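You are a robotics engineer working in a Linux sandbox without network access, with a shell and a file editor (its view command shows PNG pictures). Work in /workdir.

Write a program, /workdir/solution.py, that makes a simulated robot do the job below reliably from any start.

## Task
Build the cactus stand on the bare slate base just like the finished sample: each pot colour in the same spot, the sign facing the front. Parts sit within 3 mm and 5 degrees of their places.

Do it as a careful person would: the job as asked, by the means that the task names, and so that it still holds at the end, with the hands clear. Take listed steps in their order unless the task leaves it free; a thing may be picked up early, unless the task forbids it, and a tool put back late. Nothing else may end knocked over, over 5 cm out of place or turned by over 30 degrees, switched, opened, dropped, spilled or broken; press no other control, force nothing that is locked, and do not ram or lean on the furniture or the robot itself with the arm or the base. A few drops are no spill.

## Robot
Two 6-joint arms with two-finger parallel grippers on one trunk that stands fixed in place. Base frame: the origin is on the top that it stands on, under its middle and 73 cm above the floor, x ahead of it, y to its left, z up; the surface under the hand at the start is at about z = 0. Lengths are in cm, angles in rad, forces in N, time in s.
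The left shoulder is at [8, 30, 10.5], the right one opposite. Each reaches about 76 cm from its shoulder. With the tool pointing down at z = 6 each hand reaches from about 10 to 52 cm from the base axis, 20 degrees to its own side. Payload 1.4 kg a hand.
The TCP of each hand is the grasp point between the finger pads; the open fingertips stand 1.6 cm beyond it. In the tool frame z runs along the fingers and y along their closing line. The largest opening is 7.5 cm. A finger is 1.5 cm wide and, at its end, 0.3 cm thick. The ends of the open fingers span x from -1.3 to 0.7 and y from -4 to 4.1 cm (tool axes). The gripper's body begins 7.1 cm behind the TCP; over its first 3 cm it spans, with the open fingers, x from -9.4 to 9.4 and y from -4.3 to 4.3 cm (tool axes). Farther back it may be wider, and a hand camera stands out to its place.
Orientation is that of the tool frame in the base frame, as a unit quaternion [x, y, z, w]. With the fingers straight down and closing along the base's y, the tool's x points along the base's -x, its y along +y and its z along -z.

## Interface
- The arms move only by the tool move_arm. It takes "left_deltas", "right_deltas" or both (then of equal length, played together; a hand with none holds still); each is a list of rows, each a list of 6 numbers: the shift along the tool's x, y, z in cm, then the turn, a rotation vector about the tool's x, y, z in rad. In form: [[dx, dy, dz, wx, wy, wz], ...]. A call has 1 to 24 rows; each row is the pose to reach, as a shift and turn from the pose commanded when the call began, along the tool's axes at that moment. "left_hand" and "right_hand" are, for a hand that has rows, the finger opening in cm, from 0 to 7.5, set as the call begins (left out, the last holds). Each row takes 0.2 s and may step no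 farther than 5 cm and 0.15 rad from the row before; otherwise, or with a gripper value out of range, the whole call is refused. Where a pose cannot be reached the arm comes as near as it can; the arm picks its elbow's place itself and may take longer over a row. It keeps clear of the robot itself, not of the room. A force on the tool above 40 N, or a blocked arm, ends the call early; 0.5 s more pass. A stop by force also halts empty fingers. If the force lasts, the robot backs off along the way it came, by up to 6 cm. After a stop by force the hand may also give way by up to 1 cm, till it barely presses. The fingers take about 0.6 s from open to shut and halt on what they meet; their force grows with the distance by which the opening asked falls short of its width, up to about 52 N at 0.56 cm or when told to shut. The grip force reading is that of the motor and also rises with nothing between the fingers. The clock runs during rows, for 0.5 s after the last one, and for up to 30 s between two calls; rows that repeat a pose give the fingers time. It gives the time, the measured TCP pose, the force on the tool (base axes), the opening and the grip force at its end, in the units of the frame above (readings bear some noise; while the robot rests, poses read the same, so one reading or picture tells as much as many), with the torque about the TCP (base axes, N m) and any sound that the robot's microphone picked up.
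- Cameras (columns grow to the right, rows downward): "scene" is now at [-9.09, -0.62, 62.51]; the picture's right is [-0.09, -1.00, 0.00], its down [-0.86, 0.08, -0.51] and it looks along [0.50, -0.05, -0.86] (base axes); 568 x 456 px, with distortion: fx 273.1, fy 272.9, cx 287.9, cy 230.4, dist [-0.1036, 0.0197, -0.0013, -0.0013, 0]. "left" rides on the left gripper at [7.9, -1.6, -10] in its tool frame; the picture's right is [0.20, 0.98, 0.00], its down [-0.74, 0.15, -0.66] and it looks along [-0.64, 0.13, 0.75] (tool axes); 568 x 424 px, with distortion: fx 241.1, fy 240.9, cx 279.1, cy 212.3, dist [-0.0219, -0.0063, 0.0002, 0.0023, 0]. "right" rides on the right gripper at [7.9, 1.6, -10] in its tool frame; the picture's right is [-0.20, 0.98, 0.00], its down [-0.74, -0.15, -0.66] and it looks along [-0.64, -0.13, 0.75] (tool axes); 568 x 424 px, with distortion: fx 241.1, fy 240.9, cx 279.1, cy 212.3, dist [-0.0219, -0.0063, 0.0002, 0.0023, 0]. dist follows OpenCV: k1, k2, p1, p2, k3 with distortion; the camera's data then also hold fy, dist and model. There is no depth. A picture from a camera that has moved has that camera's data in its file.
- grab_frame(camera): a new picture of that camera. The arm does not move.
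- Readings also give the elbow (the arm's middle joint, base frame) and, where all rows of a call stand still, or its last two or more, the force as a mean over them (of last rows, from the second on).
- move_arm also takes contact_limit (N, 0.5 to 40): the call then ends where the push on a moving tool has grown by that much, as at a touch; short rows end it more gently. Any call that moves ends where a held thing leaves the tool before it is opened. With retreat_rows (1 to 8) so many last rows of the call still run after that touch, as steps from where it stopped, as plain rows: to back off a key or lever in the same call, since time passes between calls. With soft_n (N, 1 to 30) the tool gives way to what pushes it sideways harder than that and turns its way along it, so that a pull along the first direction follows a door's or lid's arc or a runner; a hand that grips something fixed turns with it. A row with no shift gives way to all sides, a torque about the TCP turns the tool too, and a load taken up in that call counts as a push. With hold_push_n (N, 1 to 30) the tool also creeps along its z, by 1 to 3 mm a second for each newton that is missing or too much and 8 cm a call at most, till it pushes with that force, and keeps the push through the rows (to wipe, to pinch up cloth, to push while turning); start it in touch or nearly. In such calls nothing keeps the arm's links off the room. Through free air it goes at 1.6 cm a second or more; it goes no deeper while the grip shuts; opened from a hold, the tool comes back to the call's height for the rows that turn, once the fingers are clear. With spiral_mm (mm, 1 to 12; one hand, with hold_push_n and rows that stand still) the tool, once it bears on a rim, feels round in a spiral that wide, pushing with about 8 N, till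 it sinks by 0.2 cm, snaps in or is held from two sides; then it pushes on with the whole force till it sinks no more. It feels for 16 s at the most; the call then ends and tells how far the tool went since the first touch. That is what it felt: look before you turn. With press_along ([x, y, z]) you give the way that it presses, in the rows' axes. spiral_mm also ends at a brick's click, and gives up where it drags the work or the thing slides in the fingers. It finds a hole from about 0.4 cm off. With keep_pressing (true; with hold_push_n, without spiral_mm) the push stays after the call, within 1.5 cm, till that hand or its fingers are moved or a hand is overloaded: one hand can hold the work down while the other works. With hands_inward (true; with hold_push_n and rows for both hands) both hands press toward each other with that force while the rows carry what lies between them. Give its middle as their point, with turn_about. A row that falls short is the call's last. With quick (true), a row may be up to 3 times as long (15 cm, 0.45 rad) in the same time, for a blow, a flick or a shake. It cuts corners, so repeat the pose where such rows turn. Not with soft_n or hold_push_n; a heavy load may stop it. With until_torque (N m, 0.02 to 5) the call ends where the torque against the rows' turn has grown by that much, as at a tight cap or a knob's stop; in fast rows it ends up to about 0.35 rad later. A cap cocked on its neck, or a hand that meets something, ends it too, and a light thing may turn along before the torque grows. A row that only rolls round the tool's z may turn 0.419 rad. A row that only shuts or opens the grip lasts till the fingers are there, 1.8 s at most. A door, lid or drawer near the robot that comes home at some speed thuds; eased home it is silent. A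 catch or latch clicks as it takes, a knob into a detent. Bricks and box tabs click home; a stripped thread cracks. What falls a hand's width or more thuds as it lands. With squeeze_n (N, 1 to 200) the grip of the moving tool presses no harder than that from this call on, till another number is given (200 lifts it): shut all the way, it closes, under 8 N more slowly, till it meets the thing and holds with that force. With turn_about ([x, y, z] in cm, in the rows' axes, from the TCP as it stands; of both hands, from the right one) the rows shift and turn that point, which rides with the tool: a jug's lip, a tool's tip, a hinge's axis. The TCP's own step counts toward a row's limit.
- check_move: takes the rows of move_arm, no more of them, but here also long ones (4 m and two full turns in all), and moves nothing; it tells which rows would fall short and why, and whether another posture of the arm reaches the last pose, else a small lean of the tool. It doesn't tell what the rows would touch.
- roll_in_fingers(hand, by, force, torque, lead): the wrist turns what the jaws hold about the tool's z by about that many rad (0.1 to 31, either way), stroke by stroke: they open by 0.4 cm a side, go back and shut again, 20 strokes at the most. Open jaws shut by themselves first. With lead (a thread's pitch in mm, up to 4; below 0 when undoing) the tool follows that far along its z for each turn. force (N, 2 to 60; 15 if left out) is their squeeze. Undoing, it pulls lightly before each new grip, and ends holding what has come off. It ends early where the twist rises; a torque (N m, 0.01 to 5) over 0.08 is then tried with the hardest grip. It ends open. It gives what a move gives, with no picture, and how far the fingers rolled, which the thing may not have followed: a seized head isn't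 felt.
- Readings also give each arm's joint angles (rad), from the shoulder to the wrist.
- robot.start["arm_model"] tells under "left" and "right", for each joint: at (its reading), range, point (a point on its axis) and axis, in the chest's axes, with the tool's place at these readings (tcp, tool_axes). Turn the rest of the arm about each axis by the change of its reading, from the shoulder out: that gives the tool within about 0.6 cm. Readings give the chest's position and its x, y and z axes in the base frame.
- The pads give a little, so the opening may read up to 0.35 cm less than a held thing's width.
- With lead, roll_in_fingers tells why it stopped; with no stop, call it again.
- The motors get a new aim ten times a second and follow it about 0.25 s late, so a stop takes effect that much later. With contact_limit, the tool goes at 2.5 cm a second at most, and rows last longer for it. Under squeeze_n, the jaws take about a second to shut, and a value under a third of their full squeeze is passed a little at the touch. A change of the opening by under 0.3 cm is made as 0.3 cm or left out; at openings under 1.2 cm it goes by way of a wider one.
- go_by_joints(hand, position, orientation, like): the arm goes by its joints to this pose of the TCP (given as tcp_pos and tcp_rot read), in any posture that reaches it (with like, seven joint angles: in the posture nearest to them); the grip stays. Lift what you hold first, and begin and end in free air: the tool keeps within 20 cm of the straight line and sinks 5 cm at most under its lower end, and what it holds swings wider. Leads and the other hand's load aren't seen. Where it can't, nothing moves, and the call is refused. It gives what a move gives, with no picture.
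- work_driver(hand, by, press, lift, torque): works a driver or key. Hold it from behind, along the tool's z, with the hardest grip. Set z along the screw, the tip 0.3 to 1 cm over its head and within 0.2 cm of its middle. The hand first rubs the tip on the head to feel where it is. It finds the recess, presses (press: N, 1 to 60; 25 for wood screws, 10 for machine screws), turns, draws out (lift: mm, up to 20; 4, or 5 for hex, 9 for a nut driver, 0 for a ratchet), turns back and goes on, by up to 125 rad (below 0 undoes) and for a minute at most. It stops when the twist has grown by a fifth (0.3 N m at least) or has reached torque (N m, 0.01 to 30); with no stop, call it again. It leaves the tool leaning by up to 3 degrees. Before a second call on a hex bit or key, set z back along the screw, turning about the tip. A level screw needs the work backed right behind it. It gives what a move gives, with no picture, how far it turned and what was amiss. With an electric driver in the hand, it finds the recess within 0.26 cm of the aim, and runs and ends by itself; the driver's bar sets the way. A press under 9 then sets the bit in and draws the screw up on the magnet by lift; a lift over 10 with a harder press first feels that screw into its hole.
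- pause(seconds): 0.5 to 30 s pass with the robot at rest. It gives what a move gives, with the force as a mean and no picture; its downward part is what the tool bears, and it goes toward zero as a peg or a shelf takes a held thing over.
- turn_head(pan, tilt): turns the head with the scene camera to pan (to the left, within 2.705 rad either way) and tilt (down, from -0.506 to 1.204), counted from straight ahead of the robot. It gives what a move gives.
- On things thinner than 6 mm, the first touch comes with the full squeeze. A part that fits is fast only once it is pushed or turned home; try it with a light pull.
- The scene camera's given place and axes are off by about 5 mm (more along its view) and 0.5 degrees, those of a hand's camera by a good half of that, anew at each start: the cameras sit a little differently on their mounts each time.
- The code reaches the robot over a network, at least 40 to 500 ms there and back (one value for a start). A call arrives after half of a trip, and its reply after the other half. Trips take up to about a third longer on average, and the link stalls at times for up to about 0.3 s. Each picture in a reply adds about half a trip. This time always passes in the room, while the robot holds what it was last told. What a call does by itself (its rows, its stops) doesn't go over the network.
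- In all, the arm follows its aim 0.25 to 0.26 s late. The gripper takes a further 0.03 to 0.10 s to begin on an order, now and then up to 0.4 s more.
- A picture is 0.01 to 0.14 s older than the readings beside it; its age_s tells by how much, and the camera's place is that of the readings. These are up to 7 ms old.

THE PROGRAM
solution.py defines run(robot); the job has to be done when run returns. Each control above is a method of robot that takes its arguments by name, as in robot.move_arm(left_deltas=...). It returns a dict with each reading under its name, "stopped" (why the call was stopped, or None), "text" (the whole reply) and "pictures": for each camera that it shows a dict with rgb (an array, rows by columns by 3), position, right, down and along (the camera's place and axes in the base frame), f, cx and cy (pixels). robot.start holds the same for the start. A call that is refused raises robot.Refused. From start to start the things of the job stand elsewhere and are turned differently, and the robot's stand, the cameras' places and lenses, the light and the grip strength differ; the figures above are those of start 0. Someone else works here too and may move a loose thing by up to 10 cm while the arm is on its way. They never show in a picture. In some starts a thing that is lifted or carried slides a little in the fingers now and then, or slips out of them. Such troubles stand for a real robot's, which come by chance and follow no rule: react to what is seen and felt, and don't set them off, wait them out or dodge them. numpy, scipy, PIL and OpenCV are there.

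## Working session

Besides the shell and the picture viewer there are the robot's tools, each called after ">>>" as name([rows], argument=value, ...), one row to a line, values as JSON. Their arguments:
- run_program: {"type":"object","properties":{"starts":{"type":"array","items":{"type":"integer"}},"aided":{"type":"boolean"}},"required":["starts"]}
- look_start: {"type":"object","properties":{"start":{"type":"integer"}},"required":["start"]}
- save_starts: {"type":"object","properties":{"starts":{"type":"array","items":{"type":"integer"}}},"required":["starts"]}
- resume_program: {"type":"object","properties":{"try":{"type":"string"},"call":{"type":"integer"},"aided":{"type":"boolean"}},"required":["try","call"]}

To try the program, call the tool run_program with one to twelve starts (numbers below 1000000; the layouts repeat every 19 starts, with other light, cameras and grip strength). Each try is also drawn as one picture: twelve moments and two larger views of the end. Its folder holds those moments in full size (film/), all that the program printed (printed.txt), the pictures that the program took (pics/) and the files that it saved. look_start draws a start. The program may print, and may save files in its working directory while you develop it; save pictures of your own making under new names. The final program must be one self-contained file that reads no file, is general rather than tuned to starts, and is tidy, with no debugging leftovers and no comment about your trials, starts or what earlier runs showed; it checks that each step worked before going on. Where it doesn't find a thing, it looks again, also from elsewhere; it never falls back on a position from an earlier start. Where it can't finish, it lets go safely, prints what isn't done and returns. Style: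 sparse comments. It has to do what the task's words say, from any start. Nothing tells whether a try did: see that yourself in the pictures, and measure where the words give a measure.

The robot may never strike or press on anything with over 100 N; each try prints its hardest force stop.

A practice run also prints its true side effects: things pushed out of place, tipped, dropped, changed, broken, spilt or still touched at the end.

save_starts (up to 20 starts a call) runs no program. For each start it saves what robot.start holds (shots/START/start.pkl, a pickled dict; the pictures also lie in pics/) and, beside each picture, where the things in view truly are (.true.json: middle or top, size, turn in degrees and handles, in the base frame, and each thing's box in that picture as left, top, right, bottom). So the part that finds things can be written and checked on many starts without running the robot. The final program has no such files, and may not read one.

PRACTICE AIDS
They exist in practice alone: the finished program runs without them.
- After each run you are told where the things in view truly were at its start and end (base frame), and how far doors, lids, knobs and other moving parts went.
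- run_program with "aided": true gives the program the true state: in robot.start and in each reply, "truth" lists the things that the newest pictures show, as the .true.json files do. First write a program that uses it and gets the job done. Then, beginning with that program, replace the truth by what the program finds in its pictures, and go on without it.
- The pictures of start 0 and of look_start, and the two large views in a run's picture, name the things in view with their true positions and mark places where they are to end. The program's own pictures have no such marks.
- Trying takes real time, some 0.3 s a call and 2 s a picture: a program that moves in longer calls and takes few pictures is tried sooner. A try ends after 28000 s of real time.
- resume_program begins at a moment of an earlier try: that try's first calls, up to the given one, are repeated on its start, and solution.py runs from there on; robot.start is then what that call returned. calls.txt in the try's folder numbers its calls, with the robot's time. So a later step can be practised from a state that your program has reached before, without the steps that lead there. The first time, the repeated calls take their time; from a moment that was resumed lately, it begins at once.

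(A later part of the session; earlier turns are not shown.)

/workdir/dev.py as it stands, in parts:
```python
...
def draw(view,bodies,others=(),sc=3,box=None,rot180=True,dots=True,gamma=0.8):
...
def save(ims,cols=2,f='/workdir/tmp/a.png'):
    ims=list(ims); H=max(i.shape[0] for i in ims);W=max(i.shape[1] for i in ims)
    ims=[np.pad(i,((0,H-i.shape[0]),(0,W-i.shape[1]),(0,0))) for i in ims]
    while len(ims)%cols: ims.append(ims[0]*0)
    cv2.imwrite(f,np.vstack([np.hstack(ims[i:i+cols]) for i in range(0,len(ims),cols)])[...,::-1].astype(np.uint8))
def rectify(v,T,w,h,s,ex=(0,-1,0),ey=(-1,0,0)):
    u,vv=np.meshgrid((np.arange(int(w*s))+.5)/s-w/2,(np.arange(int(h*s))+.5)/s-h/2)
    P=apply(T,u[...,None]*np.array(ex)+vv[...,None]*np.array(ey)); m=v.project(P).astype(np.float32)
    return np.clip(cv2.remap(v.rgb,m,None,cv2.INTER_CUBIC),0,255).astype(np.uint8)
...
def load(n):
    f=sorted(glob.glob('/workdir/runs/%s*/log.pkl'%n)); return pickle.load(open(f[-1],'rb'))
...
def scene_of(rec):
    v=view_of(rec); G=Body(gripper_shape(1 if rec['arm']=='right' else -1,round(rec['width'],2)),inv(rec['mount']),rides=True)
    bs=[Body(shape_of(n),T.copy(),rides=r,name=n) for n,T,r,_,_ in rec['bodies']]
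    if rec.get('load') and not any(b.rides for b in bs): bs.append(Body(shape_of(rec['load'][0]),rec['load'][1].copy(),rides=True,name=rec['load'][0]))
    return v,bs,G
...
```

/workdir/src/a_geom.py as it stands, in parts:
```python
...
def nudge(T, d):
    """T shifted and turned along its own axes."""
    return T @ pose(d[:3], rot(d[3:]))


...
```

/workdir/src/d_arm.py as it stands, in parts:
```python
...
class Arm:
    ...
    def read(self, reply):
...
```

```bash
cd /workdir; sed -n '18,62p' runs/012_start0/log.txt | cut -c1-170; cat > t2.py <<'E'
exec(open('dev.py').read())
L=load('012'); idx=[i for i,r in enumerate(L) if r['tag']=='aside']; print(idx)
v,bs,G=scene_of(L[idx[0]]); a=draw(v,bs,[G],sc=1.6)
ims=[a]
for i in (idx[0],idx[-1]):
    v,bs,G=scene_of(L[i]); ims.append(rectify(v,nudge(bs[0].T,[0,-.2,1.5,0,0,0]),14,8,60,(1,0,0),(0,0,-1)))
save(ims,2)
E
python t2.py
```

```text
17 plan ('panel', 1) panel 1 l cost=0. lean=20. turn=0.
18 part panel 1 l score=0.55 d=[-0.11,0.18,-0.11,0.19,0.01,-0.31] n=327.
19 part panel 1 l score=0.55 d=[-0.11,-0.02,-0.09,0.24,-0.03,0.24] n=285.
20 settle l k=0. e=[0.03,0.05,-0.13,0.06,0.01,0.13]
21 part panel 1 l score=0.53 d=[0.12,0.01,-0.02,0.01,0.12,-0.01] n=252.
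22 settle l k=1. e=[0.12,0.,0.03,-0.31,-0.,0.04]
23 grip l w=0.34 e=[0.12,-0.02,0.03,-0.31,-0.,0.04] f=[-0.8,-1.,-0.2]
24 load l score=0.56 d=[-0.,-0.03,-0.,0.23,-0.02,0.16] n=133. w=0.34
25 load l score=0.6 d=[-0.,0.,-0.,0.02,-0.02,0.09] n=168. w=0.34
26 stand l score=0.98 d=[0.18,0.33,0.04,0.28,0.19,0.15] sd=[0.04,0.03,0.02] lean=[]
27 aside r score=0.48 s2=0.85 d=[0.07,0.,-0.02,0.02,0.56,-0.] sd=[0.03,0.04,0.03] n=250.
28 load l score=0.58 d=[-0.,-0.,-0.,-0.13,-0.02,-0.03] n=168. w=0.34
29 stand l score=0.98 d=[-0.14,-0.12,-0.03,-0.04,0.01,-0.28] sd=[0.03,0.02,0.02] lean=[]
30 aside r score=0.46 s2=0.89 d=[0.17,-0.,-0.34,0.02,0.83,0.11] sd=[0.03,0.04,0.04] n=223.
31 settle l k=0. e=[0.07,-0.29,0.12,-0.22,-0.19,-0.18]
32 settle l k=2. e=[-0.03,-0.02,0.13,0.37,-0.3,-0.01]
33 load l score=0.68 d=[-0.,-0.08,-0.,-0.81,0.01,-0.62] n=172. w=0.34
34 stand l score=0.97 d=[-0.05,-0.1,0.01,-0.14,0.1,-0.03] sd=[0.03,0.02,0.02] lean=[]
35 aside r score=0.46 s2=0.88 d=[-0.01,-0.,-0.23,-0.,0.81,0.13] sd=[0.03,0.04,0.04] n=217.
36 settle l k=0. e=[-0.07,-0.02,0.12,1.04,-0.2,0.58]
37 settle l k=3. e=[0.,0.03,0.14,1.17,-0.4,0.45]
38 load l score=0.7 d=[-0.,0.01,-0.,0.09,-0.01,0.13] n=169. w=0.34
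39 stand l score=0.97 d=[0.01,0.02,-0.01,0.07,-0.05,-0.08] sd=[0.04,0.02,0.02] lean=[]
40 aside r score=0.5 s2=0.89 d=[0.01,-0.,-0.22,-0.,0.76,0.21] sd=[0.03,0.04,0.04] n=217.
41 settle l k=0. e=[0.02,0.03,0.14,1.15,-0.43,0.25]
42 down l e=[0.03,0.04,-1.,1.24,-0.42,0.1] f=[-1.1,3.8,2.9] off=[0.44,25.44,-0.9,-0.54,-0.4,2.48]
43 down l e=[0.03,0.04,-1.,1.24,-0.42,0.1] f=[-0.6,2.4,1.6] off=[0.26,28.97,-0.54,-0.32,-0.24,1.49]
44 down l e=[0.03,0.04,-1.,1.24,-0.42,0.09] f=[-1.9,1.,4.3] off=[-0.28,28.88,-0.21,-0.13,-0.05,0.67]
45 load l score=0.61 d=[0.,-0.01,-0.,-0.07,0.,-0.04] n=148. w=0.34
46 stand l score=0.97 d=[-0.02,0.03,-0.06,0.11,0.04,0.03] sd=[0.03,0.02,0.02] lean=[]
47 aside r score=0.5 s2=0.87 d=[0.01,-0.,-0.15,0.,0.54,0.32] sd=[0.03,0.04,0.04] n=216.
48 rim l e=[0.01,0.09,-1.04,1.42,-0.38,0.16]
49 load l score=0.7 d=[-0.,-0.05,-0.,-0.36,-0.01,-0.52] n=175. w=0.34
50 stand l score=0.97 d=[-0.01,-0.06,-0.04,-0.1,0.16,0.07] sd=[0.04,0.02,0.02] lean=[]
51 aside r score=0.51 s2=0.9 d=[0.02,0.,0.16,0.05,0.54,-0.04] sd=[0.03,0.04,0.03] n=245.
52 settle l k=0. e=[0.06,-0.03,-0.04,0.6,0.06,0.51]
53 down l e=[0.06,-0.11,-1.17,0.42,0.07,0.4] f=[-0.9,6.4,-0.6] off=[3.57,23.48,-6.01,0.7,4.47,3.39]
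54 down l e=[0.06,-0.13,-1.16,0.38,0.11,0.4] f=[-1.8,5.5,0.9] off=[1.8,29.19,-4.78,1.17,1.7,1.78]
55 down l e=[0.06,-0.12,-1.16,0.37,0.17,0.42] f=[-0.9,4.8,2.3] off=[0.38,29.28,-2.95,0.91,-0.12,0.83]
56 load l score=0.64 d=[-0.,-0.02,-0.,-0.14,-0.02,-0.16] n=176. w=0.34
57 stand l score=0.97 d=[0.,0.07,0.02,0.04,-0.,0.02] sd=[0.03,0.02,0.02] lean=[]
58 aside r score=0.53 s2=0.89 d=[0.03,-0.,-0.21,-0.07,0.55,0.11] sd=[0.03,0.04,0.03] n=218.
59 rim l e=[0.06,-0.03,-1.13,0.54,0.2,0.6]
60 load l score=0.65 d=[0.,-0.01,-0.,-0.16,0.01,-0.09] n=176. w=0.34
61 stand l score=0.98 d=[0.03,-0.07,0.05,-0.06,-0.08,-0.1] sd=[0.03,0.02,0.02] lean=[]
[27, 30, 35, 40, 47, 51, 58, 62, 67, 74, 78, 85]
```

View /workdir/tmp/a.png

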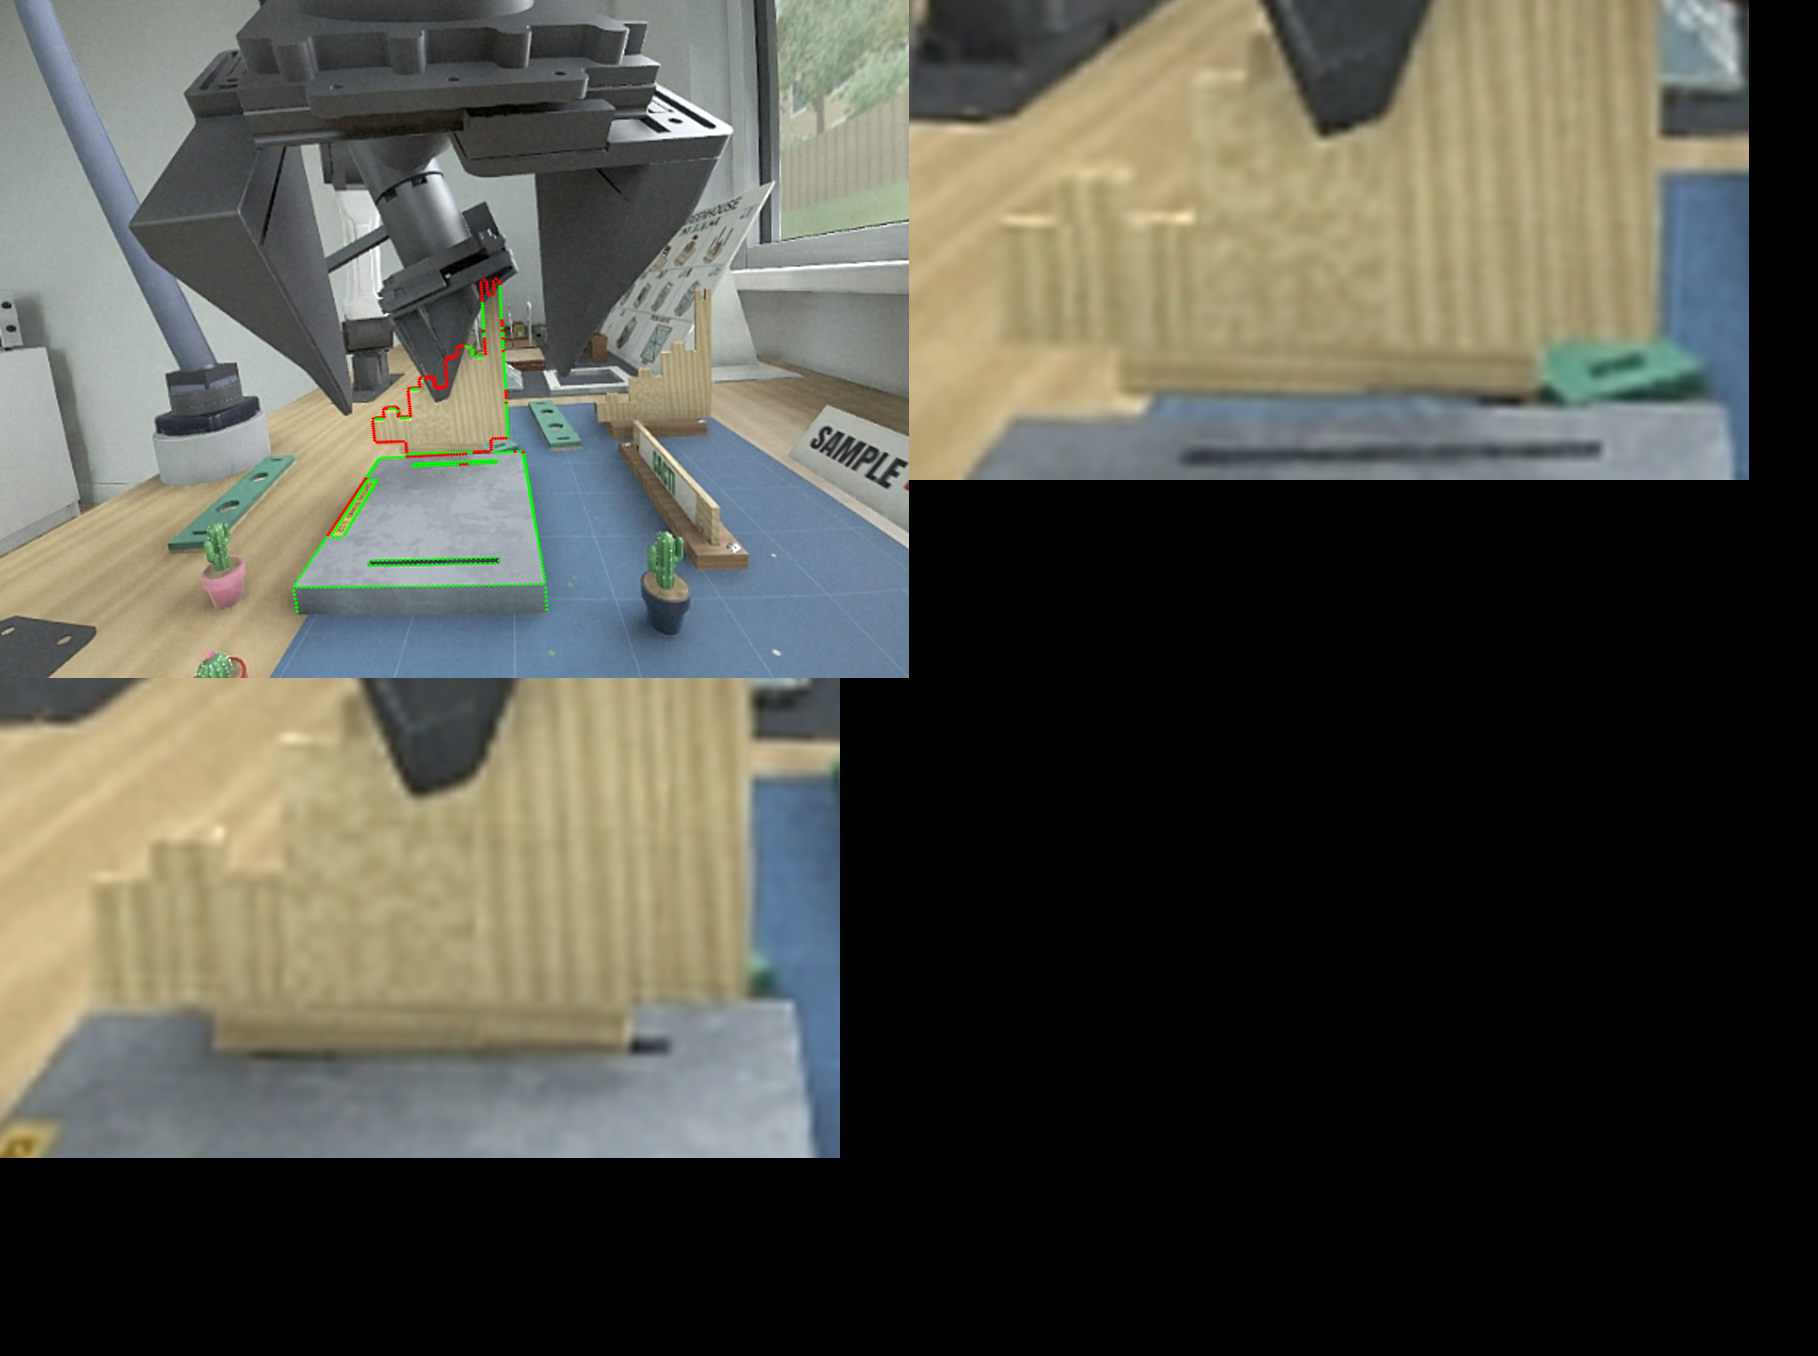

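```bash
cd /workdir && ls && wc -l src/* && cat mk.py x_truth.py e6.py
```

```text
__pycache__
c1.py
c2.py
c3.py
c4.py
c5.py
crop.py
dev.py
e1.py
e2.py
e3.py
e4.py
e5.py
e6.py
g1.py
g2.py
g3.py
kin.py
log.txt
mk.py
mont.py
ov.py
pics
runs
sh.py
shots
solution.py
src
start0
t1.py
t2.py
tmp
x_truth.py
xlib.py
   94 src/a_geom.py
  207 src/b_shapes.py
  290 src/c_vision.py
  229 src/d_arm.py
  100 src/e_room.py
   57 src/f_calib.py
   21 src/g_note.py
   99 src/h_bench.py
  297 src/k_job.py
 1394 total
import sys,glob
parts=[open(f).read() for f in sorted(glob.glob('/workdir/src/[a-z]_*.py'))]+[open(a).read() for a in sys.argv[1:]]
open('/workdir/solution.py','w').write(''.join(parts))
import py_compile; py_compile.compile('/workdir/solution.py',doraise=True)


def truth_survey(self):
    g = self.robot.grab_frame(camera="scene")
    note('scene', None, View(g['pictures']['scene']))
    tr = g['truth']; tr = tr['things'] if isinstance(tr, dict) else tr
    LOG[-1]['truth'] = tr
    ps = []; g2 = [t for t in self.robot.start['truth'] if t['name'] not in [u['name'] for u in tr]]; tr = tr + g2
    for t in tr:
        x, y, z = t['centre']; n = t['name']; T = flat_pose(x, y, (t['yaw'] + 90) * DEG)
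        add = lambda name, shape, T: self.things.__setitem__(name, Body(shape, T, name=name))
        if 'bare slate' in n: add('base', BASE, T)
        elif 'side panel' in n: ps.append(T); add('panel %d' % len(ps), PANEL, shifted(T, 1.45 * EZ))
        elif 'shelf board' in n: add('board %d' % sum('board' in k for k in self.things), BOARD, T)
        elif 'shop sign' in n: add('sign', SIGN, shifted(T, .3 * EZ)); add('holder', block_shape((-1.2, 1.2), (-7.8, 7.8), (0, 0.85)), T)
        elif 'potted' in n: add(n.split('-')[0], POT, T)
        elif 'sample' in n.lower() and t['size'][2] > 10: add('sample', block_shape((-6.3, 6.3), (-7.5, 7.5), (0, 15)), T)
        else: print('other', n, t['centre'], t['size'], t['yaw'])
    add('rack', block_shape((-3.8, 5), (-4, 4), (0, 1.45)), pose((ps[0][:3, 3] + ps[1][:3, 3]) / 2))


def run(robot):
    B = Job(robot); T = B.things
    try:
        B.clear_view(); truth_survey(B)
        for A in B.arms: B.calibrate(A); print(A.errors[:12] / DEG, A.errors[12:])
        loose = lambda sh: [b for b in T.values() if b.shape is sh and b not in B.built.values()]
        for side in (1, -1): B.bring([max(loose(PANEL), key=lambda b: b.T[1, 3])], ("panel", side))
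        for k in range(3): B.bring(loose(BOARD), ("board", k))
        for k in (2, 1, 0):
            for side in (1, -1): B.bring(loose(POT)[:1], ("pot", k, side))
        B.bring(loose(SIGN), ("sign",))
    except Trouble as e:
        print('TROUBLE', e)
    finally:
        dump()
```

```bash
cd /workdir && cat src/a_geom.py src/b_shapes.py
```

```text
import copy
import functools
import itertools

import cv2
import numpy as np
from scipy import ndimage
from scipy.optimize import linear_sum_assignment
from scipy.spatial import ConvexHull
from scipy.spatial.transform import Rotation

EX, EY, EZ = np.eye(3)
DEG = np.pi / 180


# ---------------------------------------------------------------- geometry

def unit(v):
    v = np.asarray(v, float)
    return v / (np.linalg.norm(v, axis=-1, keepdims=True) + 1e-12)


def rot(w):
    return cv2.Rodrigues(np.array(w, float))[0]


def rotvec(R):
    v = np.array([R[2, 1] - R[1, 2], R[0, 2] - R[2, 0], R[1, 0] - R[0, 1]]) / 2
    sin, cos = np.sqrt(v @ v), (np.trace(R) - 1) / 2
    if cos < -0.9:
        return Rotation.from_matrix(R).as_rotvec()
    return v * np.arctan2(sin, cos) / max(sin, 1e-12)


def frame(x, y, z):
    return Rotation.from_matrix(np.array([x, y, z], float).T).as_matrix()


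def pose(p=(0, 0, 0), R=None):
    T = np.eye(4)
    T[:3, 3] = p
    if R is not None:
        T[:3, :3] = R
    return T


def flat_pose(x, y, yaw, z=0.0):
    return pose((x, y, z), rot(EZ * yaw))


def inv(T):
    return pose(-T[:3, :3].T @ T[:3, 3], T[:3, :3].T)


def apply(T, P):
    return np.asarray(P, float) @ T[:3, :3].T + T[:3, 3]


def nudge(T, d):
    """T shifted and turned along its own axes."""
    return T @ pose(d[:3], rot(d[3:]))


def gap(A, B):
    """The nudge that takes A to B."""
    D = inv(A) @ B
    return np.r_[D[:3, 3], rotvec(D[:3, :3])]


def shifted(T, d):
    return pose(T[:3, 3] + d, T[:3, :3])


def yaw_of(T):
    return np.arctan2(T[1, 0], T[0, 0])


def tilt_of(T):
    return np.arccos(np.clip(T[2, 2], -1, 1))


def wrap(a):
    return (a + np.pi) % (2 * np.pi) - np.pi


def tool_axes(yaw, lean=0.0):
    """Fingers down, heading along yaw, their tips swung ahead by lean."""
    return rot(EZ * yaw) @ rot(-EY * lean) @ np.diag([-1.0, 1.0, -1.0])


def spread(shift, turn):
    """Information matrix of a pose that is known to so many cm and degrees."""
    s = np.r_[np.ones(3) * shift, np.ones(3) * turn * DEG]
    return np.diag(1 / s ** 2)


# ---------------------------------------------------------------- the kit and the gripper

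SOLID, CREASE, DARK, WARM, PLAIN, RIM, LIMB = range(7)


class Shape:
    """Edges to look for, and convex solids that hide what lies behind them."""

    def __init__(self, colour, step=0.2, halo=0.0):
        self.colour, self.step, self.halo = np.array(colour, float), step, halo
        self.lines, self.solids = [], []

    def line(self, a, b, n1, n2, kind=SOLID, trim=0.08):
        self.lines.append((np.array(a, float), np.array(b, float), unit(n1), unit(n2), kind, trim))

    def box(self, x, y, z):
        self.solids.append(np.array(list(itertools.product(x, y, z)), float))

    def loop(self, corners, normal, kind, inward=False, trim=0.08):
        """The border of a face whose corners run anticlockwise about its normal."""
        for a, b in zip(corners, np.roll(corners, -1, 0)):
            self.line(a, b, normal, np.cross(b - a, normal) * (-1 if inward else 1), kind, trim)

    def prism(self, corners, depth):
        """The edges of a face swept along depth; its corners run anticlockwise about depth."""
        corners, depth = np.array(corners, float), np.array(depth, float)
        self.loop(corners + depth, unit(depth), SOLID)
        self.loop(corners[::-1], -unit(depth), SOLID)
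        for a, b, c in zip(np.roll(corners, 1, 0), corners, np.roll(corners, -1, 0)):
            if np.cross(b - a, c - b) @ depth > 0:
                self.line(b, b + depth, np.cross(b - a, depth), np.cross(c - b, depth))

    def finish(self):
        rows = []
        for k, (a, b, n1, n2, kind, trim) in enumerate(self.lines):
            length = np.linalg.norm(b - a)
            count = max(1, int(round((length - 2 * trim) / self.step)))
            for t in (trim + (np.arange(count) + 0.5) / count * (length - 2 * trim)) / length:
                rows.append(np.r_[a + t * (b - a), (b - a) / length, n1, n2, kind, k, t])
        self.rows = np.array(rows).reshape(-1, 15)
        faces = [np.unique(ConvexHull(s).equations.round(5), axis=0) for s in self.solids]
        most = max([len(f) for f in faces], default=0)
        self.planes = np.array([np.vstack([f] + [f[:1]] * (most - len(f))) for f in faces])
        self.corners = np.vstack(self.solids) if self.solids else np.zeros((1, 3))
        self.centre = (self.corners.min(0) + self.corners.max(0)) / 2
        self.radius = np.linalg.norm(self.corners - self.centre, axis=1).max()
        self.blocks = np.array([np.r_[s.min(0), s.max(0), 0] for s in self.solids])
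        return self

    def skin(self, step):
        """Points along the edges of its solids."""
        out = []
        for s in self.solids:
            for face in ConvexHull(s).simplices:
                for a, b in itertools.combinations(s[face], 2):
                    out.append(np.linspace(a, b, 2 + int(np.linalg.norm(b - a) / step)))
        out = np.vstack(out)
        return out[np.unique(np.round(out / step * 1.5), axis=0, return_index=True)[1]]

    def points(self, eye):
        r = self.rows
        return r[:, :3], r[:, 3:6], r[:, 6:9], r[:, 9:12], r[:, 12].astype(int), r[:, 13:]


def rectangle(x, y, z):
    return np.array([(x[0], y[0], z), (x[1], y[0], z), (x[1], y[1], z), (x[0], y[1], z)], float)


def circle(x, y, z, r, n=20):
    a = np.arange(n) * 2 * np.pi / n
    return np.c_[x + r * np.cos(a), y + r * np.sin(a), np.full(n, z)]


@functools.lru_cache(64)
def gripper_shape(side, opening):
    """The fingers at this opening and the body behind them, in the tool's frame."""
    S = Shape((1, 1, 1), halo=0.06)
    for s in (1, -1):
        def at(x, y, z):
            return np.array([x, s * (opening / 2 + y), z])

        def pad(x, z):
            return at(x, 0.047 * (1.6 - z) - 0.02, z)

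        near = [pad(0.55, 1.6), pad(0.52, -5)]
        far = [pad(-0.54, 1.6), pad(-2.2, 0), pad(-4.74, -3)]
        back = [at(0.55, 0.27, 1.6), at(0.55, 0.75, -1.08), at(0.52, 2.41, -5)]
        face = (0, -s, -0.047)
        S.line(*near, face, EX, LIMB, 0.15)
        S.line(near[0], far[0], face, EZ, LIMB, 0.15)
        S.line(near[0], back[0], EX, EZ, LIMB, 0.05)
        for a, b in zip(far, far[1:]):
            S.line(a, b, face, np.cross(b - a, EY) * np.sign(np.cross(b - a, EY)[2]), LIMB, 0.15)
        for a, b in zip(back, back[1:]):
            S.line(a, b, EX, np.cross(b - a, EX) * np.sign(s * np.cross(b - a, EX)[1]), LIMB, 0.15)
        waist = [pad(0.55, -1.08), pad(-3.15, -1.08), back[1], at(-3.15, 0.75, -1.08)]
        S.solids.append(np.array([near[0], far[0], far[1], back[0], at(-0.54, 0.27, 1.6)] + waist))
        S.solids.append(np.array(waist + [far[2], back[2], at(-6.5, 2.41, -5), pad(-6.5, -5), pad(0.55, -6.3),
                                          at(0.55, 2.5, -6.3), pad(-8, -6.8), at(-8, 2.5, -6.8)]))
    S.box((-9, 1.2), (-4.6, 4.6), (-12, -7.25))
    S.box((-9, 1.1), sorted(side * (np.array([3.6, -2.5]) - opening / 2)), (-7.6, -6.45))
    S.box((-9, -0.8), sorted(side * (np.array([0.0, 2.6]) + opening / 2)), (-7.8, -6.0))
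    return S.finish()


def block_shape(x, y, z):
    S = Shape((1, 1, 1))
    S.box(x, y, z)
    return S.finish()


# A stand's frame: x to its back, y to its left, z up from the table.
WOOD, SLATE, GREEN = (178, 152, 104), (135, 142, 152), (92, 150, 122)
BASE_TOP, SLOT_X, SLOT_Y, TONGUE = 1.6, 0.6, 5.8, 1.1
STEP_X, STEP_Z, TAB = (-3.93, -0.73, 2.47), (2.0, 4.4, 6.8), 0.85
POST_X, POST_Z, FORK, NOTCH = 4.8, 12.68, 1.15, 1.0
BOARD_TOP, POCKET_Y, POCKET = 0.8, 2.4, 0.5
POT_TOP, POT_BAND, PLANT_TOP = 1.98, 1.33, 4.6


def base_shape():
    S = Shape(SLATE, 0.25)
    S.prism(rectangle((-6.3, 6.3), (-7.5, 7.5), 0), BASE_TOP * EZ)
    S.lines = [line for line in S.lines if max(line[0][2], line[1][2]) > 1]
    S.box((-6.3, 6.3), (-7.5, 7.5), (0, BASE_TOP))
    for y in (SLOT_Y, -SLOT_Y):
        S.loop(rectangle((SLOT_X - 3.51, SLOT_X + 3.51), (y - 0.21, y + 0.21), BASE_TOP), EZ, DARK, True)
    S.loop(rectangle((-6.07, -5.27), (-3.5, 3.5), BASE_TOP), EZ, WARM, True)
    return S.finish()


def panel_shape():
    S = Shape(WOOD)
    border = []
    for x, z in zip(STEP_X, STEP_Z):
        front, top = round(x - 1.57, 2), z + TAB
        border += [(front, z), (x - 0.6, z), (x - 0.6, top - 0.1), (x - 0.5, top), (x + 0.5, top),
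                   (x + 0.6, top - 0.1), (x + 0.6, z), (front + 3.2, z)]
        S.box((front, 5.5), (-0.2, 0.2), (0, z))
        S.box((x - 0.6, x + 0.6), (-0.2, 0.2), (z, top))
    floor = POST_Z - FORK
    border += [(4.1, POST_Z), (POST_X - 0.25, POST_Z), (POST_X - 0.25, floor), (POST_X + 0.25, floor),
               (POST_X + 0.25, POST_Z), (5.5, POST_Z), (5.5, 0), (SLOT_X + 3.5, 0), (SLOT_X + 3.5, -TONGUE),
               (SLOT_X - 3.5, -TONGUE), (SLOT_X - 3.5, 0), (-5.5, 0)]
    S.box((4.1, 5.5), (-0.2, 0.2), (0, floor))
    S.box((4.1, POST_X - 0.25), (-0.2, 0.2), (floor, POST_Z))
    S.box((POST_X + 0.25, 5.5), (-0.2, 0.2), (floor, POST_Z))
    S.box((SLOT_X - 3.5, SLOT_X + 3.5), (-0.2, 0.2), (-TONGUE, 0))
    S.prism([(x, -0.2, z) for x, z in border], 0.4 * EY)
    return S.finish()


def board_shape():
    S = Shape(GREEN)
    S.prism(rectangle((-1.5, 1.5), (-6.8, 6.8), 0.3), (BOARD_TOP - 0.3) * EZ)
    S.box((-1.5, 1.5), (-6.8, 6.8), (0, BOARD_TOP))
    for s in (1, -1):
        S.loop(rectangle((-0.62, 0.62), (s * SLOT_Y - 0.22, s * SLOT_Y + 0.22), BOARD_TOP), EZ, DARK, True)
        S.loop(circle(0, s * POCKET_Y, BOARD_TOP, 0.82, 24), EZ, RIM, True, 0)
    return S.finish()


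def sign_shape():
    S = Shape(WOOD)
    border = [(-6.8, 0)]
    for y in (-SLOT_Y, SLOT_Y):
        border += [(y - 0.22, 0), (y - 0.22, NOTCH), (y + 0.22, NOTCH), (y + 0.22, 0)]
    S.prism([(-0.2, y, z) for y, z in border + [(6.8, 0), (6.8, 2.8), (-6.8, 2.8)]], 0.4 * EX)
    S.loop(np.array([(-0.2, 5, 0.2), (-0.2, -5, 0.2), (-0.2, -5, 2.6), (-0.2, 5, 2.6)]), -EX, WARM)
    S.box((-0.2, 0.2), (-6.8, 6.8), (NOTCH, 2.8))
    S.box((-0.2, 0.2), (-5.58, 5.58), (0, NOTCH))
    S.box((-0.2, 0.2), (6.02, 6.8), (0, NOTCH))
    S.box((-0.2, 0.2), (-6.8, -6.02), (0, NOTCH))
    return S.finish()


class PotShape(Shape):
    """A round pot: its outline depends on where it is seen from."""
    WALLS = ((0, 0.68, POT_BAND, 0.88), (POT_BAND, 1.0, POT_TOP, 1.02))

    def __init__(self):
        super().__init__((1, 1, 1), 0.12)
        self.solids = [np.vstack([circle(0, 0, z0, r0 - 0.02, 12), circle(0, 0, z1, r1 - 0.02, 12)])
                       for z0, r0, z1, r1 in self.WALLS]
        self.solids.append(np.vstack([circle(0, 0, POT_TOP, 0.55, 8), circle(0, 0, PLANT_TOP, 0.55, 8)]))
        self.finish()
        self.blocks = np.array([[0, 0, 0.9, 0, 0, PLANT_TOP - 0.8, 1.0]])

    def points(self, eye):
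        facing, P, D, out = np.arctan2(eye[1], eye[0]), [], [], []
        for r, z, half in ((0.68, 0, 1.25), (1.0, POT_BAND, 1.4), (1.02, POT_TOP, 2.4), (0.885, POT_TOP, 2.1)):
            for a in facing + np.linspace(-half, half, int(2 * half * r / self.step)):
                n = np.array([np.cos(a), np.sin(a), 0])
                P.append(r * n + z * EZ), D.append(np.cross(EZ, n)), out.append(n)
        for z0, r0, z1, r1 in self.WALLS:
            k = (r1 - r0) / (z1 - z0)
            half = np.arccos(np.clip((r0 + k * (eye[2] - z0)) / np.hypot(*eye[:2]), -1, 1))
            for a, z in itertools.product((facing - half, facing + half), np.arange(z0 + 0.1, z1 - 0.05, self.step)):
                n = np.array([np.cos(a), np.sin(a), 0])
                P.append((r0 + k * (z - z0)) * n + z * EZ), D.append(unit(k * n + EZ)), out.append(n)
        P = np.array(P)
        return P, np.array(D), unit(eye - P), np.array(out), np.full(len(P), PLAIN), np.zeros((len(P), 2))


BASE, PANEL, BOARD, SIGN, POT = base_shape(), panel_shape(), board_shape(), sign_shape(), PotShape()
```

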